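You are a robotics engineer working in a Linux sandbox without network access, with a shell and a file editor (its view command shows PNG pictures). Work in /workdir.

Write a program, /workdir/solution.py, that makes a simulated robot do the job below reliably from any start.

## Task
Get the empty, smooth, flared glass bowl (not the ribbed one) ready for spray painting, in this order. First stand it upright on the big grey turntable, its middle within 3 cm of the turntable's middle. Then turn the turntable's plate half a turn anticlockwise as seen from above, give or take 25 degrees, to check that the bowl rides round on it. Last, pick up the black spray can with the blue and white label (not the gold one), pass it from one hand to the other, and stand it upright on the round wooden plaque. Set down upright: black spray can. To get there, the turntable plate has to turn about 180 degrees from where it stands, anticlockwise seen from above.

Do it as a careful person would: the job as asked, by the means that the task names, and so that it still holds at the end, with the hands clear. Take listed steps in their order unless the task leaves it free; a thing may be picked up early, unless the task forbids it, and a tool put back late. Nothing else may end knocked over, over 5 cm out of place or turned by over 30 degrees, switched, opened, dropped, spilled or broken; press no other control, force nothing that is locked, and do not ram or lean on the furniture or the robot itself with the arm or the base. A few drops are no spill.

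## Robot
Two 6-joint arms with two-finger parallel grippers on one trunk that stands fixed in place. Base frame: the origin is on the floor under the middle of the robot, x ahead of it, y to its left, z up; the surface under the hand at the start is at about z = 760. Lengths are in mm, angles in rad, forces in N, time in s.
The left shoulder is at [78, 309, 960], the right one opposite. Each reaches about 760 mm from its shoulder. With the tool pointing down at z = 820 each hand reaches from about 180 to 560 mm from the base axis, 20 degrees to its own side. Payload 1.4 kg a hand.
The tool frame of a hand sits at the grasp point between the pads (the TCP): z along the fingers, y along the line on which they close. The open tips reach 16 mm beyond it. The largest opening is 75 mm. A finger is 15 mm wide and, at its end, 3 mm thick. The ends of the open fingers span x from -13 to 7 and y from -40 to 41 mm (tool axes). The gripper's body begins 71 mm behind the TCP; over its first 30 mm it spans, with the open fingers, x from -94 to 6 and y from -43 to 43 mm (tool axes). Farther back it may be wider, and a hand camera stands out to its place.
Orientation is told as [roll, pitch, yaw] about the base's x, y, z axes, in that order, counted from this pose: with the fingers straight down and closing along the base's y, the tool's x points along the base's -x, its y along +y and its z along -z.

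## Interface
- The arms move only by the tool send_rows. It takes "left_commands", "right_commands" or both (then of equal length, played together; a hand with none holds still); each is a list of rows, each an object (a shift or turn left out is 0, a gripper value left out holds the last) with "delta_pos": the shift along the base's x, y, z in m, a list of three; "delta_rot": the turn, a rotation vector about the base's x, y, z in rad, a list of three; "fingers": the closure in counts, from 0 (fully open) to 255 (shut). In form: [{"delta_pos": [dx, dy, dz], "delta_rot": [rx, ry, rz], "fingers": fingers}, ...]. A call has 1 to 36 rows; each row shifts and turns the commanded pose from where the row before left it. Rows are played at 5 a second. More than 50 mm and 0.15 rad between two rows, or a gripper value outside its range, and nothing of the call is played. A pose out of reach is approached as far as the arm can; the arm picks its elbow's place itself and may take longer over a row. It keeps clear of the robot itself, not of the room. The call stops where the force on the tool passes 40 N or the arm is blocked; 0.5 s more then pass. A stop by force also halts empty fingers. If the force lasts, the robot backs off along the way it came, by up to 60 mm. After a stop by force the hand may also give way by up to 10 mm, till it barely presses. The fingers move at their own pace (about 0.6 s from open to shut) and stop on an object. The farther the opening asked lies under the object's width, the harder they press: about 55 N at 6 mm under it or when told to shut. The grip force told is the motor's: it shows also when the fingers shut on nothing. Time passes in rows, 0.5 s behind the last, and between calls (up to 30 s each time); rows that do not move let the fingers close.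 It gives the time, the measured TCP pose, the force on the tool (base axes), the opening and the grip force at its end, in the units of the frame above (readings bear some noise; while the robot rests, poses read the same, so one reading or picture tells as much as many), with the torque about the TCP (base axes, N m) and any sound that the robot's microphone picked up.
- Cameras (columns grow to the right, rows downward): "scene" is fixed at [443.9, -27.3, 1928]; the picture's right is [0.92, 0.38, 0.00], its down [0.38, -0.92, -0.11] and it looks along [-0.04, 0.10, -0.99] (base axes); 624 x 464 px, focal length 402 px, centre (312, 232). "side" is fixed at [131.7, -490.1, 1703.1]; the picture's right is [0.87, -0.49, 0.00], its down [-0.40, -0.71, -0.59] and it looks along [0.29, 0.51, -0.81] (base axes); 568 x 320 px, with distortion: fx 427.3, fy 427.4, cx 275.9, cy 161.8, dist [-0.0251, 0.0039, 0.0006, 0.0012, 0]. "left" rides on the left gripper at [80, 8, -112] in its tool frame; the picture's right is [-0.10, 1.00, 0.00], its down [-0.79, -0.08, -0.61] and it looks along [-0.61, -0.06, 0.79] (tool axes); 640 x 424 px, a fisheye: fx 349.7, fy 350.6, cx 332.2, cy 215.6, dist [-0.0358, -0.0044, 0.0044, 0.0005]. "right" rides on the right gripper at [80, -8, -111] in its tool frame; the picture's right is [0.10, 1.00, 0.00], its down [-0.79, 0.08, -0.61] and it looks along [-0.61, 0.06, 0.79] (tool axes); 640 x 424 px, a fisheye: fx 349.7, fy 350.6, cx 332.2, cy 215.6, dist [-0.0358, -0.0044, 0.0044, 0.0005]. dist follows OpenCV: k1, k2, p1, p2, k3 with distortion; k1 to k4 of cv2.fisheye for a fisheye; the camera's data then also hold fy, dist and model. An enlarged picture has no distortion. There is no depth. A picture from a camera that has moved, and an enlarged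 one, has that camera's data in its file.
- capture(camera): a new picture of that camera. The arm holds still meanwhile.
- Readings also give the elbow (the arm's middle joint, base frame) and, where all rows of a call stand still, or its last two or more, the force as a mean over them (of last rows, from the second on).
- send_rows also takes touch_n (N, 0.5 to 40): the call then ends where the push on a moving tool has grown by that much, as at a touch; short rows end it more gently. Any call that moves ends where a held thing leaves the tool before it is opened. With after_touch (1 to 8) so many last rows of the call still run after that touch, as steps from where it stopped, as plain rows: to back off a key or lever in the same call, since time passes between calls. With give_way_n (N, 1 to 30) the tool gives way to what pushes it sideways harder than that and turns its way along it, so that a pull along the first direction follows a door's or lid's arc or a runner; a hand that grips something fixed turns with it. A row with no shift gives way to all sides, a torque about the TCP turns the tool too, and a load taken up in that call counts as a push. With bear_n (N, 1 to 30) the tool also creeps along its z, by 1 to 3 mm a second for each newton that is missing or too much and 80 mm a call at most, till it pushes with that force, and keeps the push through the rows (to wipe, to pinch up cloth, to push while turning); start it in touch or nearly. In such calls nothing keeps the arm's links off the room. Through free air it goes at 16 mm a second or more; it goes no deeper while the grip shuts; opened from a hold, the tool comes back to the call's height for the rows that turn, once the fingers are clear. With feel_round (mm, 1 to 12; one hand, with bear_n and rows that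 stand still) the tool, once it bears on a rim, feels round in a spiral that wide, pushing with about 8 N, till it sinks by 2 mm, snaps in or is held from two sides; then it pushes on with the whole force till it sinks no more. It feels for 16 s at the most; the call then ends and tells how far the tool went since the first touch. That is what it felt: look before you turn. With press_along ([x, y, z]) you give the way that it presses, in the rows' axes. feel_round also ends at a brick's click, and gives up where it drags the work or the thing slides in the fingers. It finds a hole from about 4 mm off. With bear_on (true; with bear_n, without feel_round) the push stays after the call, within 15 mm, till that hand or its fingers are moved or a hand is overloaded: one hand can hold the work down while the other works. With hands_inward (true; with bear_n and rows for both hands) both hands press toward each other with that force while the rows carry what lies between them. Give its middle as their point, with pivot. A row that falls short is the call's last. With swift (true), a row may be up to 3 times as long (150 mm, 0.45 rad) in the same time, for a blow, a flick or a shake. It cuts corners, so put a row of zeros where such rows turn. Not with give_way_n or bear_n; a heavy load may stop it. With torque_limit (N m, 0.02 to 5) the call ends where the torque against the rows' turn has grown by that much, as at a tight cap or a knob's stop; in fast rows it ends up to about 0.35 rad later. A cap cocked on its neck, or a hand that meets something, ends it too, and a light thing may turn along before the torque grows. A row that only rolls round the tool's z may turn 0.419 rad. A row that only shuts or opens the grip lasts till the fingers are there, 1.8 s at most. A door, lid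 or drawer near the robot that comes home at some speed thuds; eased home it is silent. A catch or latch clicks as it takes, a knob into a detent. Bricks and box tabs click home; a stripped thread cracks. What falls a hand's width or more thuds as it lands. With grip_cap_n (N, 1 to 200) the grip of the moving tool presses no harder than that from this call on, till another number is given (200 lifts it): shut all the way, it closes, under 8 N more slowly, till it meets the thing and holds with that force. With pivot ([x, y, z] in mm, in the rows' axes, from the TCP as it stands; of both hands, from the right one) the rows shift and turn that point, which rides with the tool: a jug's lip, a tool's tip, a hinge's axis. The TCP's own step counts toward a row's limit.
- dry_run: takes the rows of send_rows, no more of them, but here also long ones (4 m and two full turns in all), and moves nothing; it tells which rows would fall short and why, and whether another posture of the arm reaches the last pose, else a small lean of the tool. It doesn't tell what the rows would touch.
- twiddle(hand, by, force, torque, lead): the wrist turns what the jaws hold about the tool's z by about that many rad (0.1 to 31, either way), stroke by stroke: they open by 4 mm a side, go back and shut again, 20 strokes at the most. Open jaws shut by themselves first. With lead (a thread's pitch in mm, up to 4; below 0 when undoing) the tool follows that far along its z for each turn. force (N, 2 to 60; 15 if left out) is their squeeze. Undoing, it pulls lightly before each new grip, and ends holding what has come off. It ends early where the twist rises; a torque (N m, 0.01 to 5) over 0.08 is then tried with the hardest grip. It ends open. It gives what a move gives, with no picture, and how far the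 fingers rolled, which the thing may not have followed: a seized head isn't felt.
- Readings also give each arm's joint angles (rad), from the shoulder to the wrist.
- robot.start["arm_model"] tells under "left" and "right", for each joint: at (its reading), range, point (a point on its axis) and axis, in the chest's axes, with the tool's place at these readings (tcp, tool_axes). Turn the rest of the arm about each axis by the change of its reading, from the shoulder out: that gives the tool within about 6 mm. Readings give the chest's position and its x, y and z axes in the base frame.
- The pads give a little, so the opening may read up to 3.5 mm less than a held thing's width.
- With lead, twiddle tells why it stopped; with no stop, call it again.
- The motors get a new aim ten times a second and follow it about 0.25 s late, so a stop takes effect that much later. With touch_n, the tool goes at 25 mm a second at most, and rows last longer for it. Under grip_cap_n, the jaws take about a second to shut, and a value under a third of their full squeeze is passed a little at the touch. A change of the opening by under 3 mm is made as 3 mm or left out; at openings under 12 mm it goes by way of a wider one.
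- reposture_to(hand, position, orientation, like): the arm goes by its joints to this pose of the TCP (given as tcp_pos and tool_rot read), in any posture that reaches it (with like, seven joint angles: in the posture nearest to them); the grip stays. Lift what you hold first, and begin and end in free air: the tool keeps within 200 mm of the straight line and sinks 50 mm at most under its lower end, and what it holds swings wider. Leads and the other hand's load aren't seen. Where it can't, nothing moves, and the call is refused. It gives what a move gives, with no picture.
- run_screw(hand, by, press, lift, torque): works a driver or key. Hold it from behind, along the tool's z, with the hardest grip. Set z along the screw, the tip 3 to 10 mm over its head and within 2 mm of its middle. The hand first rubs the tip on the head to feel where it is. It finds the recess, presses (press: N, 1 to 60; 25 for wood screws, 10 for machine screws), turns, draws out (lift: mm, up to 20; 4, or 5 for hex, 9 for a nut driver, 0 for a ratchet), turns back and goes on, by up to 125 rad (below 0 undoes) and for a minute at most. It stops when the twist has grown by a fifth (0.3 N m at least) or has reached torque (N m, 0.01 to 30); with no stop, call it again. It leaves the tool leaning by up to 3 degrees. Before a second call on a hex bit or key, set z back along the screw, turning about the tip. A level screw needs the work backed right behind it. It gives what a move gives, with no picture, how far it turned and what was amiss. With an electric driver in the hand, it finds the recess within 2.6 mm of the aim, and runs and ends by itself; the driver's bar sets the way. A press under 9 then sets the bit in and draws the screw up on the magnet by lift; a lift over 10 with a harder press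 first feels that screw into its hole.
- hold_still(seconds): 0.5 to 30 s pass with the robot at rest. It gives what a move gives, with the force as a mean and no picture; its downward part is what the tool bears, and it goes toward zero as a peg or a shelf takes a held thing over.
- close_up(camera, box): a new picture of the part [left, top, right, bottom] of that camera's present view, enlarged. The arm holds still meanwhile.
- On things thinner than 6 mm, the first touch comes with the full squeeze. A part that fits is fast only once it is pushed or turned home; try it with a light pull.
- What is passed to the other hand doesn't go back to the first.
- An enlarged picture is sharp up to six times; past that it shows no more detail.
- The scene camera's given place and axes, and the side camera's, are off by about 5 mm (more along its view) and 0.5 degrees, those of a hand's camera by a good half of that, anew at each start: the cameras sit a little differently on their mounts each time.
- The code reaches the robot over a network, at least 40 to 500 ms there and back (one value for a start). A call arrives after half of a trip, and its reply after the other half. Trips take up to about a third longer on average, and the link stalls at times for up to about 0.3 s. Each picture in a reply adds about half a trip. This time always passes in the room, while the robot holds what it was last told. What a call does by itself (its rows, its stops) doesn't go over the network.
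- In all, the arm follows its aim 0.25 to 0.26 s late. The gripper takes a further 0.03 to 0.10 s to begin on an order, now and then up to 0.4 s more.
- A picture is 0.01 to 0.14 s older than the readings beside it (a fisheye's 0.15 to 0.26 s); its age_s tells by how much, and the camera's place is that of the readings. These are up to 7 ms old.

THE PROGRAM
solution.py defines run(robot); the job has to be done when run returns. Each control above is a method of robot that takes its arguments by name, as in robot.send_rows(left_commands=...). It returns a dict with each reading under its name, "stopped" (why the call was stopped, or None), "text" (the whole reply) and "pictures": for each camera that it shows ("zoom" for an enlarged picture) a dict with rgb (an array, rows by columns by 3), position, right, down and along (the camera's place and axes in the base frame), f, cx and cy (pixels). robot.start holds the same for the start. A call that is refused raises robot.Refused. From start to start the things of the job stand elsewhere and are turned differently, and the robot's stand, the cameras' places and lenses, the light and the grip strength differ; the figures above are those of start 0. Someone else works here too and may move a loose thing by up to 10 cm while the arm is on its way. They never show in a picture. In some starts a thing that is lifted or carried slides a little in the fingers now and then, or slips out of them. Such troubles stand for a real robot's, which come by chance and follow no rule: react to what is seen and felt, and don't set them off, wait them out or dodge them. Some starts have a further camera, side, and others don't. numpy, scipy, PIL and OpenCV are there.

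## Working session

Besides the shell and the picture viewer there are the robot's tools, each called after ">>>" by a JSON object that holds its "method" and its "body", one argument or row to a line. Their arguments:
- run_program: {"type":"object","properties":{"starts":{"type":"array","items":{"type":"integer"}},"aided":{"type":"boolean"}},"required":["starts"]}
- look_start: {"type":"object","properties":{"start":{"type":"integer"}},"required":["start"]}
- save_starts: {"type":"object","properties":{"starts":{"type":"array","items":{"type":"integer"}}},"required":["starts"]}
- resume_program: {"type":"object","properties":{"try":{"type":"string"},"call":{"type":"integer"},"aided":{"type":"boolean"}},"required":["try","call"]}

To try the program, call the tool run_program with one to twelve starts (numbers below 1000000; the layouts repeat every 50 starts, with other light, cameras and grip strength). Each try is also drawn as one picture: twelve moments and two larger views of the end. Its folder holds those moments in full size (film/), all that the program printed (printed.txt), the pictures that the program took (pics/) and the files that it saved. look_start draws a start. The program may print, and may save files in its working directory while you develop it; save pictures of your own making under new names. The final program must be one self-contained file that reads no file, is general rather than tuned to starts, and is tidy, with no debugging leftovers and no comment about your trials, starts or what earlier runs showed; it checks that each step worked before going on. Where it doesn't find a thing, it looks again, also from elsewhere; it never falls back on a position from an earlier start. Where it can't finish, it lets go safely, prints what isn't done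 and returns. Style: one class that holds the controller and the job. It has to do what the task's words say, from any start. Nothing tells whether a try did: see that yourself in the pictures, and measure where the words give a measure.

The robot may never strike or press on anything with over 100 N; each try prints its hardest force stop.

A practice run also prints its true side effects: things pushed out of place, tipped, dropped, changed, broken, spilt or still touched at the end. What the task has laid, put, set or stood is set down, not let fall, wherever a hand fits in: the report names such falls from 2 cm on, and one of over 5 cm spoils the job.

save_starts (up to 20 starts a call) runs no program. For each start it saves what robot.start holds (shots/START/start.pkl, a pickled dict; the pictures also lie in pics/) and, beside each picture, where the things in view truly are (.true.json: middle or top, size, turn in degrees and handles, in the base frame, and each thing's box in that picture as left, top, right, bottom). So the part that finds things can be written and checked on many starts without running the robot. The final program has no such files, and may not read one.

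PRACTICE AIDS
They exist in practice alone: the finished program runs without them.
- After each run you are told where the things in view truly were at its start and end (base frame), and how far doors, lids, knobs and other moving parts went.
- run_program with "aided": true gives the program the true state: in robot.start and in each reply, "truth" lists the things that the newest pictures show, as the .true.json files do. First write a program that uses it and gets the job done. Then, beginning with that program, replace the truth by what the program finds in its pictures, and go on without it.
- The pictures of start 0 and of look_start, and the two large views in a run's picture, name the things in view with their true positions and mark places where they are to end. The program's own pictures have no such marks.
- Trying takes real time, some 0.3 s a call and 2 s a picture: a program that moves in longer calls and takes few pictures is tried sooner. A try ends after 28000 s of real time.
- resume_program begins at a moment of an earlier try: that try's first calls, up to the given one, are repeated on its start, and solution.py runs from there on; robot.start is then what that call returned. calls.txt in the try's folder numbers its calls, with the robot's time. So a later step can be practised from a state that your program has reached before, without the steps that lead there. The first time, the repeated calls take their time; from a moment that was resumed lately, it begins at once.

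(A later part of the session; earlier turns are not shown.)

>>> {"method": "run_program", "body": {
  "starts": [157,158,159,160,161,162,163,164,165,166,167,168],
  "aided": true
}}

```text
start 157: the program ran to its end; ended at 482 s after 218 calls; force stops 0; side effects: none; picture: runs/037_start157/film.png
truly, at the start (base frame, mm): flared bowl middle [526.0, 142.0, 807.0], turned 172.0 degrees; turntable top [528.0, -142.0, 786.0], turned -90.0 degrees; turntable plate middle [528.0, -142.0, 782.0], turned to 0.0 degrees (shut 0.0, open 360.0); black spray paint can middle [212.0, 146.0, 873.0], turned -15.0 degrees; round wooden plaque middle [298.0, -115.0, 766.0], turned -36.0 degrees; black can trigger middle [182.0, 154.0, 960.0], turned to -0.0 degrees (shut 0.0, open 17.0); ribbed bowl middle [538.0, 402.0, 804.0], turned -90.0 degrees; bag of wooden balls middle [546.0, 422.0, 776.0], its own corners [[480.0, 380.0, 774.0], [543.0, 345.0, 770.0], [607.0, 453.0, 802.0], [543.0, 489.0, 805.0]], 86% lying open; sanding block middle [445.0, -485.0, 775.0], turned -15.0 degrees; outlet switch middle [572.0, -410.0, 798.0], turned to 14.0 degrees (shut -14.0, open 14.0)
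truly, at the end (base frame, mm): flared bowl middle [530.0, -140.0, 833.0], turned -17.0 degrees; turntable top [528.0, -142.0, 786.0], turned 82.0 degrees; turntable plate middle [528.0, -142.0, 782.0], turned to 171.7 degrees (shut 0.0, open 360.0); black spray paint can middle [297.0, -120.0, 885.0], turned -85.0 degrees; round wooden plaque middle [298.0, -115.0, 766.0], turned -36.0 degrees
truly, parts that move: turntable plate turns from 0 (shut) to 360 (open) degrees: 0 at the start, -2.7 to 171.7 on the way, 171.7 at the end; black can trigger turns from 0 (shut) to 17 (open) degrees: -0 at the start, -0 to -0 on the way, -0 at the end; outlet switch turns from -14 (shut) to 14 (open) degrees: 14 at the start, 14 to 14 on the way, 14 at the end; wire stand turns from 0 (shut) to 60 (open) degrees: -0 at the start, -0 to -0 on the way, -0 at the end; glue gun trigger turns from 0 (shut) to 18 (open) degrees: -0 at the start, -0 to -0 on the way, -0 at the end; loaded glue stick slides from 0 (shut) to 100 (open) mm: 30 at the start, 30 to 30 on the way, 30 at the end
Setback: the plate is not where it was seen.
Done.

start 158: the program ran to its end; ended at 413 s after 224 calls; force stops 0; side effects: none; picture: runs/037_start158/film.png
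truly, at the start (base frame, mm): flared bowl middle [629.0, 114.0, 807.0], turned -8.0 degrees; turntable top [628.0, -192.0, 786.0], turned -90.0 degrees; turntable plate middle [628.0, -192.0, 782.0], turned to 0.0 degrees (shut 0.0, open 360.0); black spray paint can middle [429.0, 242.0, 873.0], turned -120.0 degrees; round wooden plaque middle [392.0, -236.0, 766.0], turned 180.0 degrees; painting turntable middle [628.0, -192.0, 768.0], turned -90.0 degrees; ribbed bowl middle [638.0, 352.0, 804.0], turned -90.0 degrees; bag of wooden balls middle [646.0, 372.0, 776.0], its own corners [[580.0, 330.0, 774.0], [643.0, 295.0, 770.0], [707.0, 403.0, 802.0], [643.0, 439.0, 805.0]], 86% lying open
truly, at the end (base frame, mm): flared bowl middle [629.0, -187.0, 833.0], turned 174.0 degrees; turntable top [628.0, -192.0, 786.0], turned 92.0 degrees; turntable plate middle [628.0, -192.0, 782.0], turned to 182.4 degrees (shut 0.0, open 360.0); black spray paint can middle [392.0, -235.0, 885.0], turned -135.0 degrees; round wooden plaque middle [392.0, -236.0, 766.0], turned 180.0 degrees; black can trigger middle [414.0, -213.0, 972.0], turned to -0.0 degrees (shut 0.0, open 17.0)
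truly, parts that move: turntable plate turns from 0 (shut) to 360 (open) degrees: 0 at the start, 0 to 182.4 on the way, 182.4 at the end; black can trigger turns from 0 (shut) to 17 (open) degrees: -0 at the start, -0 to -0 on the way, -0 at the end; outlet switch turns from -14 (shut) to 14 (open) degrees: 14 at the start, 14 to 14 on the way, 14 at the end; wire stand turns from 0 (shut) to 60 (open) degrees: -0 at the start, -0 to -0 on the way, -0 at the end; glue gun trigger turns from 0 (shut) to 18 (open) degrees: -0 at the start, -0 to -0 on the way, -0 at the end; loaded glue stick slides from 0 (shut) to 100 (open) mm: 30 at the start, 30 to 30 on the way, 30 at the end
Done.

start 159: the program ran to its end; ended at 373 s after 204 calls; force stops 0; side effects: none; picture: runs/037_start159/film.png
truly, at the start (base frame, mm): flared bowl middle [626.0, 18.0, 807.0], turned 109.0 degrees; turntable top [628.0, -242.0, 786.0], turned -90.0 degrees; turntable plate middle [628.0, -242.0, 782.0], turned to 0.0 degrees (shut 0.0, open 360.0); black spray paint can middle [439.0, 123.0, 873.0], turned 162.0 degrees; round wooden plaque middle [381.0, -60.0, 766.0], turned 166.0 degrees; black can trigger middle [468.0, 113.0, 960.0], turned to -0.0 degrees (shut 0.0, open 17.0); ribbed bowl middle [638.0, 302.0, 804.0], turned -90.0 degrees; bag of wooden balls middle [646.0, 322.0, 776.0], its own corners [[580.0, 280.0, 774.0], [643.0, 245.0, 770.0], [707.0, 353.0, 802.0], [643.0, 389.0, 805.0]], 86% lying open
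truly, at the end (base frame, mm): flared bowl middle [622.0, -240.0, 833.0], turned -80.0 degrees; turntable top [628.0, -242.0, 786.0], turned 83.0 degrees; turntable plate middle [628.0, -242.0, 782.0], turned to 173.5 degrees (shut 0.0, open 360.0); black spray paint can middle [381.0, -61.0, 885.0], turned 131.0 degrees; round wooden plaque middle [381.0, -59.0, 766.0], turned 166.0 degrees
truly, parts that move: turntable plate turns from 0 (shut) to 360 (open) degrees: 0 at the start, 0 to 173.9 on the way, 173.5 at the end; black can trigger turns from 0 (shut) to 17 (open) degrees: -0 at the start, -0 to -0 on the way, -0 at the end; wire stand turns from 0 (shut) to 60 (open) degrees: -0 at the start, -0 to -0 on the way, -0 at the end; glue gun trigger turns from 0 (shut) to 18 (open) degrees: -0 at the start, -0 to -0 on the way, -0 at the end; loaded glue stick slides from 0 (shut) to 100 (open) mm: 30 at the start, 30 to 30 on the way, 30 at the end; outlet switch turns from -14 (shut) to 14 (open) degrees: 14 at the start, 14 to 14 on the way, 14 at the end
Done.

start 160: the program ran to its end; ended at 367 s after 209 calls; force stops 0; side effects: none; picture: runs/037_start160/film.png
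truly, at the start (base frame, mm): flared bowl middle [595.0, 178.0, 807.0], turned 8.0 degrees; turntable top [578.0, -142.0, 786.0], turned -90.0 degrees; turntable plate middle [578.0, -142.0, 782.0], turned to 0.0 degrees (shut 0.0, open 360.0); black spray paint can middle [413.0, 154.0, 873.0], turned -160.0 degrees; round wooden plaque middle [373.0, -123.0, 766.0], turned 7.0 degrees; black can trigger middle [442.0, 165.0, 960.0], turned to -0.0 degrees (shut 0.0, open 17.0); ribbed bowl middle [588.0, 402.0, 804.0], turned -90.0 degrees; bag of wooden balls middle [596.0, 422.0, 776.0], its own corners [[530.0, 380.0, 774.0], [593.0, 345.0, 770.0], [657.0, 453.0, 802.0], [593.0, 489.0, 805.0]], 86% lying open
truly, at the end (base frame, mm): flared bowl middle [577.0, -138.0, 833.0], turned 148.0 degrees; turntable top [578.0, -142.0, 786.0], turned 83.0 degrees; turntable plate middle [578.0, -142.0, 782.0], turned to 173.2 degrees (shut 0.0, open 360.0); black spray paint can middle [379.0, -121.0, 885.0], turned -166.0 degrees; round wooden plaque middle [373.0, -123.0, 766.0], turned 7.0 degrees
truly, parts that move: turntable plate turns from 0 (shut) to 360 (open) degrees: 0 at the start, -0.9 to 174.2 on the way, 173.2 at the end; black can trigger turns from 0 (shut) to 17 (open) degrees: -0 at the start, -0 to -0 on the way, -0 at the end; outlet switch turns from -14 (shut) to 14 (open) degrees: 14 at the start, 14 to 14 on the way, 14 at the end; loaded glue stick slides from 0 (shut) to 100 (open) mm: 30 at the start, 30 to 30 on the way, 30 at the end; glue gun trigger turns from 0 (shut) to 18 (open) degrees: -0 at the start, -0 to -0 on the way, -0 at the end; wire stand turns from 0 (shut) to 60 (open) degrees: -0 at the start, -0 to -0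 on the way, -0 at the end
Done.

start 161: the program ran to its end; ended at 402 s after 206 calls; force stops 0; side effects: none; picture: runs/037_start161/film.png
truly, at the start (base frame, mm): flared bowl middle [565.0, 131.0, 807.0], turned -175.0 degrees; turntable top [528.0, -142.0, 786.0], turned -90.0 degrees; turntable plate middle [528.0, -142.0, 782.0], turned to 0.0 degrees (shut 0.0, open 360.0); black spray paint can middle [371.0, 167.0, 874.0], turned -114.0 degrees; round wooden plaque middle [223.0, -149.0, 766.0], turned 30.0 degrees; black can trigger middle [383.0, 195.0, 960.0], turned to -0.0 degrees (shut 0.0, open 17.0); ribbed bowl middle [538.0, 402.0, 804.0], turned -90.0 degrees; bag of wooden balls middle [546.0, 422.0, 776.0], its own corners [[480.0, 380.0, 774.0], [543.0, 345.0, 770.0], [607.0, 453.0, 802.0], [543.0, 489.0, 805.0]], 86% lying open; outlet switch middle [572.0, -410.0, 798.0], turned to 14.0 degrees (shut -14.0, open 14.0); sanding block middle [445.0, -485.0, 775.0], turned -15.0 degrees
truly, at the end (base frame, mm): flared bowl middle [531.0, -139.0, 833.0], turned -4.0 degrees; turntable top [528.0, -142.0, 786.0], turned 82.0 degrees; turntable plate middle [528.0, -142.0, 782.0], turned to 171.8 degrees (shut 0.0, open 360.0); black spray paint can middle [223.0, -148.0, 885.0], turned -122.0 degrees; round wooden plaque middle [223.0, -150.0, 766.0], turned 30.0 degrees; black can trigger middle [240.0, -122.0, 972.0], turned to -0.0 degrees (shut 0.0, open 17.0)
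truly, parts that move: turntable plate turns from 0 (shut) to 360 (open) degrees: 0 at the start, -0.4 to 172.2 on the way, 171.8 at the end; black can trigger turns from 0 (shut) to 17 (open) degrees: -0 at the start, -0 to -0 on the way, -0 at the end; outlet switch turns from -14 (shut) to 14 (open) degrees: 14 at the start, 14 to 14 on the way, 14 at the end; wire stand turns from 0 (shut) to 60 (open) degrees: -0 at the start, -0 to -0 on the way, -0 at the end; glue gun trigger turns from 0 (shut) to 18 (open) degrees: -0 at the start, -0 to -0 on the way, -0 at the end; loaded glue stick slides from 0 (shut) to 100 (open) mm: 30 at the start, 30 to 30 on the way, 30 at the end; desk fan speed dial turns from 0 (shut) to 120 (open) degrees: 0 at the start, 0 to 0 on the way, 0 at the end
Done.

start 162: the program ran to its end; ended at 464 s after 220 calls; force stops 0; side effects: none; picture: runs/037_start162/film.png
truly, at the start (base frame, mm): flared bowl middle [453.0, -327.0, 807.0], turned 143.0 degrees; turntable top [273.0, -474.0, 786.0], turned -135.0 degrees; turntable plate middle [273.0, -474.0, 782.0], turned to 0.0 degrees (shut 0.0, open 360.0); black spray paint can middle [412.0, 1.0, 873.0], turned -78.0 degrees; round wooden plaque middle [250.0, -211.0, 766.0], turned 142.0 degrees; painting turntable middle [273.0, -474.0, 768.0], turned -135.0 degrees; black can trigger middle [405.0, 32.0, 960.0], turned to -0.0 degrees (shut 0.0, open 17.0); loaded glue stick middle [542.0, -564.0, 852.0], slid to 30.0 (shut 0.0, open 100.0); glue gun middle [542.0, -538.0, 790.0], turned -90.0 degrees; wire stand middle [542.0, -511.0, 775.0], turned to -0.0 degrees (shut 0.0, open 60.0); sheet of paper middle [565.0, -480.0, 762.0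], its own corners [[625.0, -368.0, 775.0], [487.0, -377.0, 760.0], [501.0, -592.0, 760.0], [637.0, -584.0, 777.0]], 100% lying open; glue gun cord middle [407.0, -728.0, 771.0]; outlet switch middle [114.0, -695.0, 798.0], turned to 14.0 degrees (shut -14.0, open 14.0); glue gun plug middle [170.0, -750.0, 801.0], turned -135.0 degrees
truly, at the end (base frame, mm): flared bowl middle [272.0, -476.0, 833.0], turned -87.0 degrees; turntable top [273.0, -474.0, 786.0], turned 47.0 degrees; turntable plate middle [273.0, -474.0, 782.0], turned to 181.8 degrees (shut 0.0, open 360.0); black spray paint can middle [251.0, -207.0, 885.0], turned -106.0 degrees; round wooden plaque middle [250.0, -211.0, 766.0], turned 142.0 degrees; outlet switch middle [114.0, -695.0, 798.0], turned to 14.0 degrees (shut -14.0, open 14.0); glue gun plug middle [170.0, -750.0, 801.0], turned -135.0 degrees; sanding block middle [-28.0, -658.0, 775.0], turned -60.0 degrees; black can trigger middle [259.0, -178.0, 972.0], turned to -0.0 degrees (shut 0.0, open 17.0); art brush middle [-49.0, -728.0, 764.0], turned -47.0 degrees; desk fan vanes middle [183.0, -968.0, 1025.0], turned to 0.0 degrees (shut 0.0, open 180.0)
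truly, parts that move: turntable plate turns from 0 (shut) to 360 (open) degrees: 0 at the start, -1.5 to 182.7 on the way, 181.8 at the end; black can trigger turns from 0 (shut) to 17 (open) degrees: -0 at the start, -0 to -0 on the way, -0 at the end; loaded glue stick slides from 0 (shut) to 100 (open) mm: 30 at the start, 30 to 30 on the way, 30 at the end; wire stand turns from 0 (shut) to 60 (open) degrees: -0 at the start, -0 to -0 on the way, -0 at the end; outlet switch turns from -14 (shut) to 14 (open) degrees: 14 at the start, 14 to 14 on the way, 14 at the end; desk fan vanes turns from 0 (shut) to 180 (open) degrees: 0 at the start, 0 to 0 on the way, 0 at the end; glue gun trigger turns from 0 (shut) to 18 (open) degrees: -0 at the start, -0 to -0 on the way, -0 at the end
Done.

start 163: the program ran to its end; ended at 357 s after 197 calls; force stops 0; side effects: none; picture: runs/037_start163/film.png
truly, at the start (base frame, mm): flared bowl middle [723.0, 8.0, 807.0], turned -136.0 degrees; turntable top [556.0, -191.0, 786.0], turned -135.0 degrees; turntable plate middle [556.0, -191.0, 782.0], turned to 0.0 degrees (shut 0.0, open 360.0); black spray paint can middle [646.0, 177.0, 873.0], turned -20.0 degrees; round wooden plaque middle [472.0, 188.0, 766.0], turned -130.0 degrees; sanding block middle [255.0, -375.0, 775.0], turned -60.0 degrees; black can trigger middle [617.0, 188.0, 960.0], turned to -0.0 degrees (shut 0.0, open 17.0); outlet switch middle [397.0, -412.0, 798.0], turned to 14.0 degrees (shut -14.0, open 14.0); art brush middle [233.0, -445.0, 764.0], turned -47.0 degrees; art brush middle [209.0, -470.0, 764.0], turned -43.0 degrees
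truly, at the end (base frame, mm): flared bowl middle [557.0, -190.0, 833.0], turned 34.0 degrees; turntable top [556.0, -191.0, 786.0], turned 35.0 degrees; turntable plate middle [556.0, -191.0, 782.0], turned to 170.5 degrees (shut 0.0, open 360.0); black spray paint can middle [470.0, 188.0, 885.0], turned -60.0 degrees; round wooden plaque middle [472.0, 188.0, 766.0], turned -130.0 degrees; brush pot middle [226.0, -594.0, 809.0], turned -135.0 degrees; art brush middle [209.0, -470.0, 764.0], turned -43.0 degrees; desk fan vanes middle [466.0, -685.0, 1025.0], turned to 0.0 degrees (shut 0.0, open 180.0); art brush middle [233.0, -445.0, 764.0], turned -47.0 degrees; sanding block middle [255.0, -375.0, 775.0], turned -60.0 degrees; lid middle [148.0, -926.0, 979.0], turned -125.0 degrees; outlet switch middle [397.0, -412.0, 798.0], turned to 14.0 degrees (shut -14.0, open 14.0); glue gun plug middle [453.0, -467.0, 801.0], turned -135.0 degrees; desk fan middle [459.0, -726.0, 959.0], turned 170.0 degrees; wood stain tin middle [148.0, -926.0, 918.0], turned -125.0 degrees
truly, parts that move: turntable plate turns from 0 (shut) to 360 (open) degrees: 0 at the start, -2.5 to 170.7 on the way, 170.5 at the end; black can trigger turns from 0 (shut) to 17 (open) degrees: -0 at the start, -0 to -0 on the way, -0 at the end; outlet switch turns from -14 (shut) to 14 (open) degrees: 14 at the start, 14 to 14 on the way, 14 at the end; desk fan vanes turns from 0 (shut) to 180 (open) degrees: 0 at the start, 0 to 0 on the way, 0 at the end; loaded glue stick slides from 0 (shut) to 100 (open) mm: 30 at the start, 30 to 30 on the way, 30 at the end; wire stand turns from 0 (shut) to 60 (open) degrees: -0 at the start, -0 to -0 on the way, -0 at the end; glue gun trigger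 turns from 0 (shut) to 18 (open) degrees: -0 at the start, -0 to -0 on the way, -0 at the end
Done.

start 164: the program ran to its end; ended at 398 s after 218 calls; force stops 0; side effects: none; picture: runs/037_start164/film.png
truly, at the start (base frame, mm): flared bowl middle [592.0, 71.0, 807.0], turned 15.0 degrees; turntable top [578.0, -192.0, 786.0], turned -90.0 degrees; turntable plate middle [578.0, -192.0, 782.0], turned to 0.0 degrees (shut 0.0, open 360.0); black spray paint can middle [291.0, 116.0, 873.0], turned 26.0 degrees; round wooden plaque middle [266.0, -158.0, 766.0], turned -8.0 degrees; black can trigger middle [263.0, 102.0, 960.0], turned to -0.0 degrees (shut 0.0, open 17.0); ribbed bowl middle [588.0, 352.0, 804.0], turned -90.0 degrees; bag of wooden balls middle [596.0, 372.0, 776.0], its own corners [[530.0, 330.0, 774.0], [593.0, 295.0, 770.0], [657.0, 403.0, 802.0], [593.0, 439.0, 805.0]], 86% lying open
truly, at the end (base frame, mm): flared bowl middle [580.0, -190.0, 833.0], turned -167.0 degrees; turntable top [578.0, -192.0, 786.0], turned 90.0 degrees; turntable plate middle [578.0, -192.0, 782.0], turned to 180.3 degrees (shut 0.0, open 360.0); black spray paint can middle [260.0, -158.0, 885.0], turned 31.0 degrees; round wooden plaque middle [266.0, -158.0, 766.0], turned -8.0 degrees
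truly, parts that move: turntable plate turns from 0 (shut) to 360 (open) degrees: 0 at the start, -0.5 to 180.3 on the way, 180.3 at the end; black can trigger turns from 0 (shut) to 17 (open) degrees: -0 at the start, -0 to -0 on the way, -0 at the end; outlet switch turns from -14 (shut) to 14 (open) degrees: 14 at the start, 14 to 14 on the way, 14 at the end; wire stand turns from 0 (shut) to 60 (open) degrees: -0 at the start, -0 to -0 on the way, -0 at the end; glue gun trigger turns from 0 (shut) to 18 (open) degrees: -0 at the start, -0 to -0 on the way, -0 at the end; loaded glue stick slides from 0 (shut) to 100 (open) mm: 30 at the start, 30 to 30 on the way, 30 at the end
Done.

start 165: the program ran to its end; ended at 424 s after 231 calls; force stops 0; side effects: none; picture: runs/037_start165/film.png
truly, at the start (base frame, mm): flared bowl middle [537.0, -8.0, 807.0], turned -19.0 degrees; turntable top [578.0, -242.0, 786.0], turned -90.0 degrees; turntable plate middle [578.0, -242.0, 782.0], turned to 0.0 degrees (shut 0.0, open 360.0); black spray paint can middle [386.0, 260.0, 873.0], turned 19.0 degrees; round wooden plaque middle [327.0, -120.0, 766.0], turned 111.0 degrees; black can trigger middle [357.0, 250.0, 960.0], turned to -0.0 degrees (shut 0.0, open 17.0); ribbed bowl middle [588.0, 302.0, 804.0], turned -90.0 degrees
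truly, at the end (base frame, mm): flared bowl middle [584.0, -236.0, 833.0], turned 163.0 degrees; turntable top [578.0, -242.0, 786.0], turned 92.0 degrees; turntable plate middle [578.0, -242.0, 782.0], turned to 181.8 degrees (shut 0.0, open 360.0); black spray paint can middle [331.0, -117.0, 885.0], turned -86.0 degrees; round wooden plaque middle [327.0, -120.0, 766.0], turned 111.0 degrees
truly, parts that move: turntable plate turns from 0 (shut) to 360 (open) degrees: 0 at the start, 0 to 181.9 on the way, 181.8 at the end; black can trigger turns from 0 (shut) to 17 (open) degrees: -0 at the start, -0 to -0 on the way, -0 at the end; wire stand turns from 0 (shut) to 60 (open) degrees: -0 at the start, -0 to -0 on the way, -0 at the end; glue gun trigger turns from 0 (shut) to 18 (open) degrees: -0 at the start, -0 to -0 on the way, -0 at the end; loaded glue stick slides from 0 (shut) to 100 (open) mm: 30 at the start, 30 to 30 on the way, 30 at the end; outlet switch turns from -14 (shut) to 14 (open) degrees: 14 at the start, 14 to 14 on the way, 14 at the end
Done.

start 166: the program ran to its end; ended at 463 s after 275 calls; force stops 0; side effects: none; picture: runs/037_start166/film.png
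truly, at the start (base frame, mm): flared bowl middle [706.0, 71.0, 807.0], turned -88.0 degrees; turntable top [728.0, -242.0, 786.0], turned -90.0 degrees; turntable plate middle [728.0, -242.0, 782.0], turned to 0.0 degrees (shut 0.0, open 360.0); black spray paint can middle [426.0, 194.0, 873.0], turned -51.0 degrees; round wooden plaque middle [484.0, -209.0, 766.0], turned 172.0 degrees; black can trigger middle [407.0, 218.0, 960.0], turned to -0.0 degrees (shut 0.0, open 17.0)
truly, at the end (base frame, mm): flared bowl middle [735.0, -240.0, 833.0], turned 98.0 degrees; turntable top [728.0, -242.0, 786.0], turned 90.0 degrees; turntable plate middle [728.0, -242.0, 782.0], turned to 180.3 degrees (shut 0.0, open 360.0); black spray paint can middle [482.0, -203.0, 885.0], turned -98.0 degrees; round wooden plaque middle [484.0, -209.0, 766.0], turned 172.0 degrees
truly, parts that move: turntable plate turns from 0 (shut) to 360 (open) degrees: 0 at the start, -2.4 to 180.6 on the way, 180.3 at the end; black can trigger turns from 0 (shut) to 17 (open) degrees: -0 at the start, -0 to -0 on the way, -0 at the end; outlet switch turns from -14 (shut) to 14 (open) degrees: 14 at the start, 14 to 14 on the way, 14 at the end; wire stand turns from 0 (shut) to 60 (open) degrees: -0 at the start, -0 to -0 on the way, -0 at the end; glue gun trigger turns from 0 (shut) to 18 (open) degrees: -0 at the start, -0 to -0 on the way, -0 at the end; loaded glue stick slides from 0 (shut) to 100 (open) mm: 30 at the start, 30 to 30 on the way, 30 at the end
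Done.

start 167: the program ran to its end; ended at 392 s after 214 calls; force stops 0; side effects: none; picture: runs/037_start167/film.png
truly, at the start (base frame, mm): flared bowl middle [624.0, -120.0, 807.0], turned 146.0 degrees; turntable top [414.0, -332.0, 786.0], turned -135.0 degrees; turntable plate middle [414.0, -332.0, 782.0], turned to 0.0 degrees (shut 0.0, open 360.0); black spray paint can middle [465.0, 178.0, 873.0], turned -54.0 degrees; round wooden plaque middle [414.0, -39.0, 766.0], turned 37.0 degrees; black can trigger middle [447.0, 203.0, 960.0], turned to -0.0 degrees (shut 0.0, open 17.0); painting turntable middle [414.0, -332.0, 768.0], turned -135.0 degrees; outlet switch middle [256.0, -553.0, 798.0], turned to 14.0 degrees (shut -14.0, open 14.0); sanding block middle [113.0, -516.0, 775.0], turned -60.0 degrees; loaded glue stick middle [683.0, -422.0, 852.0], slid to 30.0 (shut 0.0, open 100.0); glue gun plug middle [311.0, -608.0, 801.0], turned -135.0 degrees; glue gun middle [683.0, -396.0, 790.0], turned -90.0 degrees; wire stand middle [683.0, -370.0, 775.0], turned to -0.0 degrees (shut 0.0, open 60.0); glue gun trigger middle [683.0, -399.0, 798.0], turned to -0.0 degrees (shut 0.0, open 18.0)
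truly, at the end (base frame, mm): flared bowl middle [411.0, -330.0, 833.0], turned -36.0 degrees; turntable top [414.0, -332.0, 786.0], turned 44.0 degrees; turntable plate middle [414.0, -332.0, 782.0], turned to 178.9 degrees (shut 0.0, open 360.0); black spray paint can middle [413.0, -26.0, 885.0], turned -75.0 degrees; round wooden plaque middle [414.0, -39.0, 766.0], turned 37.0 degrees; sanding block middle [113.0, -516.0, 775.0], turned -60.0 degrees; outlet switch middle [256.0, -553.0, 798.0], turned to 14.0 degrees (shut -14.0, open 14.0); art brush middle [92.0, -587.0, 764.0], turned -47.0 degrees; art brush middle [67.0, -612.0, 764.0], turned -43.0 degrees; glue gun plug middle [311.0, -608.0, 801.0], turned -135.0 degrees; desk fan vanes middle [325.0, -826.0, 1025.0], turned to 0.0 degrees (shut 0.0, open 180.0); brush pot middle [85.0, -735.0, 809.0], turned -135.0 degrees
truly, parts that move: turntable plate turns from 0 (shut) to 360 (open) degrees: 0 at the start, -1.5 to 180.7 on the way, 178.9 at the end; black can trigger turns from 0 (shut) to 17 (open) degrees: -0 at the start, -0 to -0 on the way, -0 at the end; outlet switch turns from -14 (shut) to 14 (open) degrees: 14 at the start, 14 to 14 on the way, 14 at the end; loaded glue stick slides from 0 (shut) to 100 (open) mm: 30 at the start, 30 to 30 on the way, 30 at the end; wire stand turns from 0 (shut) to 60 (open) degrees: -0 at the start, -0 to -0 on the way, -0 at the end; glue gun trigger turns from 0 (shut) to 18 (open) degrees: -0 at the start, -0 to -0 on the way, -0 at the end; desk fan vanes turns from 0 (shut) to 180 (open) degrees: 0 at the start, 0 to 0 on the way, 0 at the end; desk fan speed dial turns from 0 (shut) to 120 (open) degrees: 0 at the start, 0 to 0 on the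 way, 0 at the end
Done.

start 168: the program ran to its end; ended at 395 s after 214 calls; force stops 0; side effects: none; picture: runs/037_start168/film.png
truly, at the start (base frame, mm): flared bowl middle [587.0, 60.0, 807.0], turned -8.0 degrees; turntable top [628.0, -242.0, 786.0], turned -90.0 degrees; turntable plate middle [628.0, -242.0, 782.0], turned to 0.0 degrees (shut 0.0, open 360.0); black spray paint can middle [382.0, 77.0, 873.0], turned 129.0 degrees; round wooden plaque middle [423.0, -135.0, 766.0], turned -22.0 degrees; black can trigger middle [401.0, 53.0, 960.0], turned to -0.0 degrees (shut 0.0, open 17.0); ribbed bowl middle [638.0, 302.0, 804.0], turned -90.0 degrees; bag of wooden balls middle [646.0, 322.0, 776.0], its own corners [[580.0, 280.0, 774.0], [643.0, 245.0, 770.0], [707.0, 353.0, 802.0], [643.0, 389.0, 805.0]], 86% lying open
truly, at the end (base frame, mm): flared bowl middle [624.0, -240.0, 833.0], turned 152.0 degrees; turntable top [628.0, -242.0, 786.0], turned 89.0 degrees; turntable plate middle [628.0, -242.0, 782.0], turned to 179.3 degrees (shut 0.0, open 360.0); black spray paint can middle [421.0, -130.0, 885.0], turned 104.0 degrees; round wooden plaque middle [423.0, -135.0, 766.0], turned -22.0 degrees
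truly, parts that move: turntable plate turns from 0 (shut) to 360 (open) degrees: 0 at the start, 0 to 181.1 on the way, 179.3 at the end; black can trigger turns from 0 (shut) to 17 (open) degrees: -0 at the start, -0 to -0 on the way, -0 at the end; wire stand turns from 0 (shut) to 60 (open) degrees: -0 at the start, -0 to -0 on the way, -0 at the end; loaded glue stick slides from 0 (shut) to 100 (open) mm: 30 at the start, 30 to 30 on the way, 30 at the end; glue gun trigger turns from 0 (shut) to 18 (open) degrees: -0 at the start, -0 to -0 on the way, -0 at the end; outlet switch turns from -14 (shut) to 14 (open) degrees: 14 at the start, 14 to 14 on the way, 14 at the end; desk fan speed dial turns from 0 (shut) to 120 (open) degrees: 0 at the start, 0 to 0 on the way, 0 at the end
Done.
```

```bash
cd /workdir; ls; ls runs | tail -15; grep -v '   [lr] ' runs/037_start157/log.txt | head -80; cat runs/037_start157/printed.txt
```

```text
__pycache__
dev
pics
runs
shots
solution.py
start0
tmp
036_start154
036_start156
036_start157
037_start157
037_start158
037_start159
037_start160
037_start161
037_start162
037_start163
037_start164
037_start165
037_start166
037_start167
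037_start168
#1 t3 ANCHOR30 left [-1.3 -0.7  2. ] [ 0.4 -0.4  0.2] 0.12
#2 t7 ANCHOR11 left [-0.   0.8  2.9] [ 0.7 -0.2  0.3] 0.41
#3 t10 ANCHOR30 right [-0.6  0.1  2.8] [ 0.3 -0.5 -0.1] 0.13
#4 t14 ANCHOR11 right [ 0.  -1.7  1.6] [-0.6 -0.2  0.1] 0.32
#4 t14 SURVEY
#6 t14 INSPECT plate sup 0.82 at [ 539.9 -141.6  786. ] | vs true [11.9  0.4  0. ] tilt 0.0/None z0
#7 t14 INSPECT can sup 0.84 at [228.2 148.7 760. ] | vs true [16.2  2.7  0.5] tilt 0.0/0 z760.0 dyaw -0
#8 t14 INSPECT plaque sup 0.89 at [ 312.1 -112.6  760. ] | vs true [14.1  2.4 -0. ] tilt 0.0/0 z760.0
#9 t14 INSPECT bowl sup 0.87 at [541.7 140.7 760. ] | vs true [15.7 -1.3  0. ] tilt 0.0/0 z760.0
#10 t14 TURN 0.0 true 0.0 left 3
#10 t14 CALIBRATE left
#10 t14 ANCHOR30 left [0.1 0.6 2.6] [ 0.7 -0.2  0.3] 0.14
#14 t33 SIGHT left None sup 0.87 change [20.1 10.3 -4.2] [ 3.5  0.1 -1.3] err [20.1 10.3 -4.2] [ 3.6  0.2 -1.3] 
#14 t33 ANCHOR30 left [-0.7 -0.4 -4.1] [ 0.9  0.1 -0.5] 0.20
#17 t41 SIGHT left None sup 0.70 change [  5.1 -11.5   3.5] [-0.7  1.2 -0.3] err [15.7 -0.6 -4.6] [ 1.5  2.9 -0.9] 
#17 t41 ANCHOR30 left [1.  0.4 4.1] [-0.6 -0.7  0.3] 0.19
#18 t48 ANCHOR11 left [-1.2  1.5 -0.7] [ 0.2 -0.   0.5] 0.29
#18 t48 CALIBRATE right
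#18 t48 ANCHOR30 right [ 0.5 -1.1  0.9] [-0.3 -0.2  0.3] 0.09
#21 t57 SIGHT right None sup 0.65 change [ 8.   5.2 -0.9] [ 1.6 -1.9 -2.6] err [ 8.   5.2 -0.9] [ 1.6 -1.9 -2.6] 
#21 t57 ANCHOR30 right [ 1.3  3.  -2.9] [0.5 0.4 0.6] 0.20
#24 t67 SIGHT right None sup 0.61 change [0.1 0.8 2.2] [ 0.4 -1.5 -0.6] err [ 8.7 -2.8  1.3] [ 0.2 -2.5 -2.3] 
#24 t67 ANCHOR30 right [ 0.  -0.2  4. ] [ 0.4 -0.1 -0.5] 0.16
#25 t74 ANCHOR11 right [-1.8 -0.5  4.4] [-0.7  0.  -0.2] 0.52
#25 t74 PLACE_BOWL
#25 t74 TAKE right bowl [-61.5 -50.2  81. ]z[ 4.4  4.4 -7.9]
#26 t77 ANCHOR30 right [-1.6 -0.1  3.2] [-0.7  0.1 -0.2] 0.15
#29 t86 SIGHT right bowl sup 0.59 change [ 1.6 -6.5 -3.5] [-0.8  0.4 -0. ] err [11.6 -1.3  5.9] [ 2.2 -0.7 -1.3] | vs true [15.7 -1.3  0. ] tilt 0.0/0 z760.0
#33 t92 SIGHT right bowl sup 0.63 change [ 0.6 -0.5 -0.8] [-0.1  0.4 -0. ] err [12.5 -2.   5.4] [ 2.2 -0.3 -1.3] | vs true [15.7 -1.3  0. ] tilt 0.0/0 z760.0
#36 t98 SIGHT right bowl sup 0.86 change [-1.   0.  -0.2] [-0.2  0.7 -0.3] err [12.  -2.2  5.3] [ 2.   0.4 -1.6] | vs true [15.7 -1.3  0. ] tilt 0.0/0 z760.0
#37 t101 LIFT right
#43 t112 LOAD right bowl sup 0.77 change [ 4.1  4.5 -1.6] [ 1.5 -0.6 -0. ] | vs true [20.4  1.7  0.4] tilt 0.9/0 z774.0
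#46 t118 DELIVER right plate
#48 t118 INSPECT plate sup 0.95 at [ 539.9 -142.4  786. ] | vs true [11.9 -0.4 -0. ] tilt 0.0/None z0
#48 t118 BRING right [ 539.9 -141.6  786. ]z[ 0.  0. 10.]
#51 t124 LOAD right bowl sup 0.69 change [-1.1 -1.  -0.3] [-0.3  0.4  0. ] | vs true [20.3  0.9  0.2] tilt 1.9/3 z780.0
#54 t130 LOAD right bowl sup 0.71 change [-0.2 -0.6  0.6] [-0.2 -0.1  0. ] | vs true [18.3  1.8 -0.5] tilt 1.3/3 z798.0
#57 t135 LOAD right bowl sup 0.81 change [ 3.9  3.9 -3.2] [ 0.7 -0.1 -0. ] | vs true [21.7  4.1 -4.5] tilt 0.6/2 z803.0
#60 t141 SIGHT right plate sup 0.66 change [0.5 2.1 2.6] [0.3 0.3 0.1] err [9.9 0.  7. ] [ 1.8 -1.5 -1.5] | vs true [11.9  0.4  0. ] tilt 0.0/None z0
#60 t141 SET_DOWN right 
#62 t143 LOAD right bowl sup 0.85 change [-5.3 -5.6  3.3] [-1.   0.6  0. ] | vs true [14.8  1.8  0.1] tilt 2.0/3 z810.0
#64 t150 LET_GO right
#64 t150 RELAX right
#65 t152 RELAX right
#69 t162 ANCHOR30 right [ 1.1 -0.6  6.2] [ 0.3 -0.8  0. ] 0.25
#70 t168 ANCHOR11 right [-0.8  0.6  0.9] [-0.2 -0.2  0.2] 0.17
#70 t168 SURVEY
#72 t168 INSPECT plate sup 0.71 at [ 540.1 -141.8  786. ] | vs true [12.1  0.2  0. ] tilt 0.0/None z0
#73 t168 INSPECT can sup 0.83 at [228.2 148.7 760. ] | vs true [16.2  2.7  0.5] tilt 0.0/0 z760.0 dyaw -0
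#74 t168 INSPECT plaque sup 0.92 at [ 312.1 -112.6  760. ] | vs true [14.1  2.4 -0. ] tilt 0.0/0 z760.0
#75 t168 INSPECT bowl sup 0.93 at [ 539.3 -144.7  786. ] | vs true [13.3 -0.7 -0. ] tilt 0.0/0 z786.0
#76 t168 TURN 1.1 true 0.6 left 2
#76 t168 TURN_PLATE
#77 t177 ANCHOR30 right [-0.6  0.2  0.2] [-0.1 -0.3 -0.1] 0.05
#81 t189 SIGHT right plate sup 0.31 REJECTED change [ 0.1 -0.   0.1] [-0. -0.  0.] err [8.1 1.1 6.5] [ 2.5 -1.5 -0.9] | vs true [12.1  0.2  0. ] tilt 0.0/None z0
#81 t189 SAY Setback: the plate is not where it was seen.
#83 t195 ANCHOR30 right [2.6 0.2 4.9] [ 0.4 -0.7 -0.3] 0.22
#84 t202 ANCHOR11 right [-1.3  0.4  0.4] [ 0.2 -0.   0.4] 0.21
#84 t202 SURVEY
#86 t202 INSPECT plate sup 0.65 at [ 542.6 -143.3  786. ] | vs true [14.6 -1.3 -0. ] tilt 0.0/None z0
#87 t202 INSPECT can sup 0.85 at [228.2 148.7 760. ] | vs true [16.2  2.7  0.5] tilt 0.0/0 z760.0 dyaw -0
#88 t202 INSPECT plaque sup 0.90 at [ 312.1 -112.6  760. ] | vs true [14.1  2.4 -0. ] tilt 0.0/0 z760.0
#89 t202 INSPECT bowl sup 0.93 at [ 539.2 -144.7  786. ] | vs true [13.2 -0.7 -0. ] tilt 0.0/0 z786.0
#90 t202 TURN -0.3 true 0.6 left 2
#90 t202 TURN_PLATE
#91 t211 ANCHOR30 right [-1.1  0.5  0.1] [ 0.2 -0.   0.5] 0.09
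#94 t221 SIGHT right plate sup 0.45 change [ 5.3 -3.3  4.5] [ 0.5 -0.2 -0.1] err [13.8 -2.2 11.5] [ 3.1 -1.3 -1. ] | vs true [14.6 -1.3 -0. ] tilt 0.0/None z0
#101 t248 ANCHOR30 right [1.8 0.1 6.9] [-0.3 -0.8 -0. ] 0.27
#102 t255 ANCHOR11 right [-1.9 -0.3  1.8] [-0.4  0.2  0.1] 0.30
#102 t255 SURVEY
#104 t255 INSPECT plate sup 0.78 at [ 539.8 -141.4  786. ] | vs true [11.8  0.6  0. ] tilt 0.0/None z0
#105 t255 INSPECT can sup 0.84 at [228.2 148.7 760. ] | vs true [16.2  2.7  0.5] tilt 0.0/0 z760.0 dyaw -0
#106 t255 INSPECT plaque sup 0.90 at [ 312.1 -112.6  760. ] | vs true [14.1  2.4 -0. ] tilt 0.0/0 z760.0
#107 t255 INSPECT bowl sup 0.91 at [ 542.9 -144.4  786. ] | vs true [12.9 -0.4  0. ] tilt 0.0/0 z786.0
#108 t255 TURN 84.8 true 87.1 left 2
#108 t255 TURN_PLATE
#109 t263 ANCHOR30 right [-1.7 -0.3  1.2] [-0.3  0.3  0.1] 0.09
#112 t273 SIGHT right plate sup 0.52 change [-1.5  3.7 -1.3] [0.  0.2 0.2] err [12.3  1.7 10.2] [ 3.2 -1.  -0.9] | vs true [11.8  0.6  0. ] tilt 0.0/None z0
#119 t300 ANCHOR30 right [ 2.7 -1.5  6.5] [-0.5 -1.2  0. ] 0.31
#120 t307 ANCHOR11 right [-3.6  0.4 -3. ] [ 0.1  0.3 -0.3] 0.46
Setback: the plate is not where it was seen.
Done.
```

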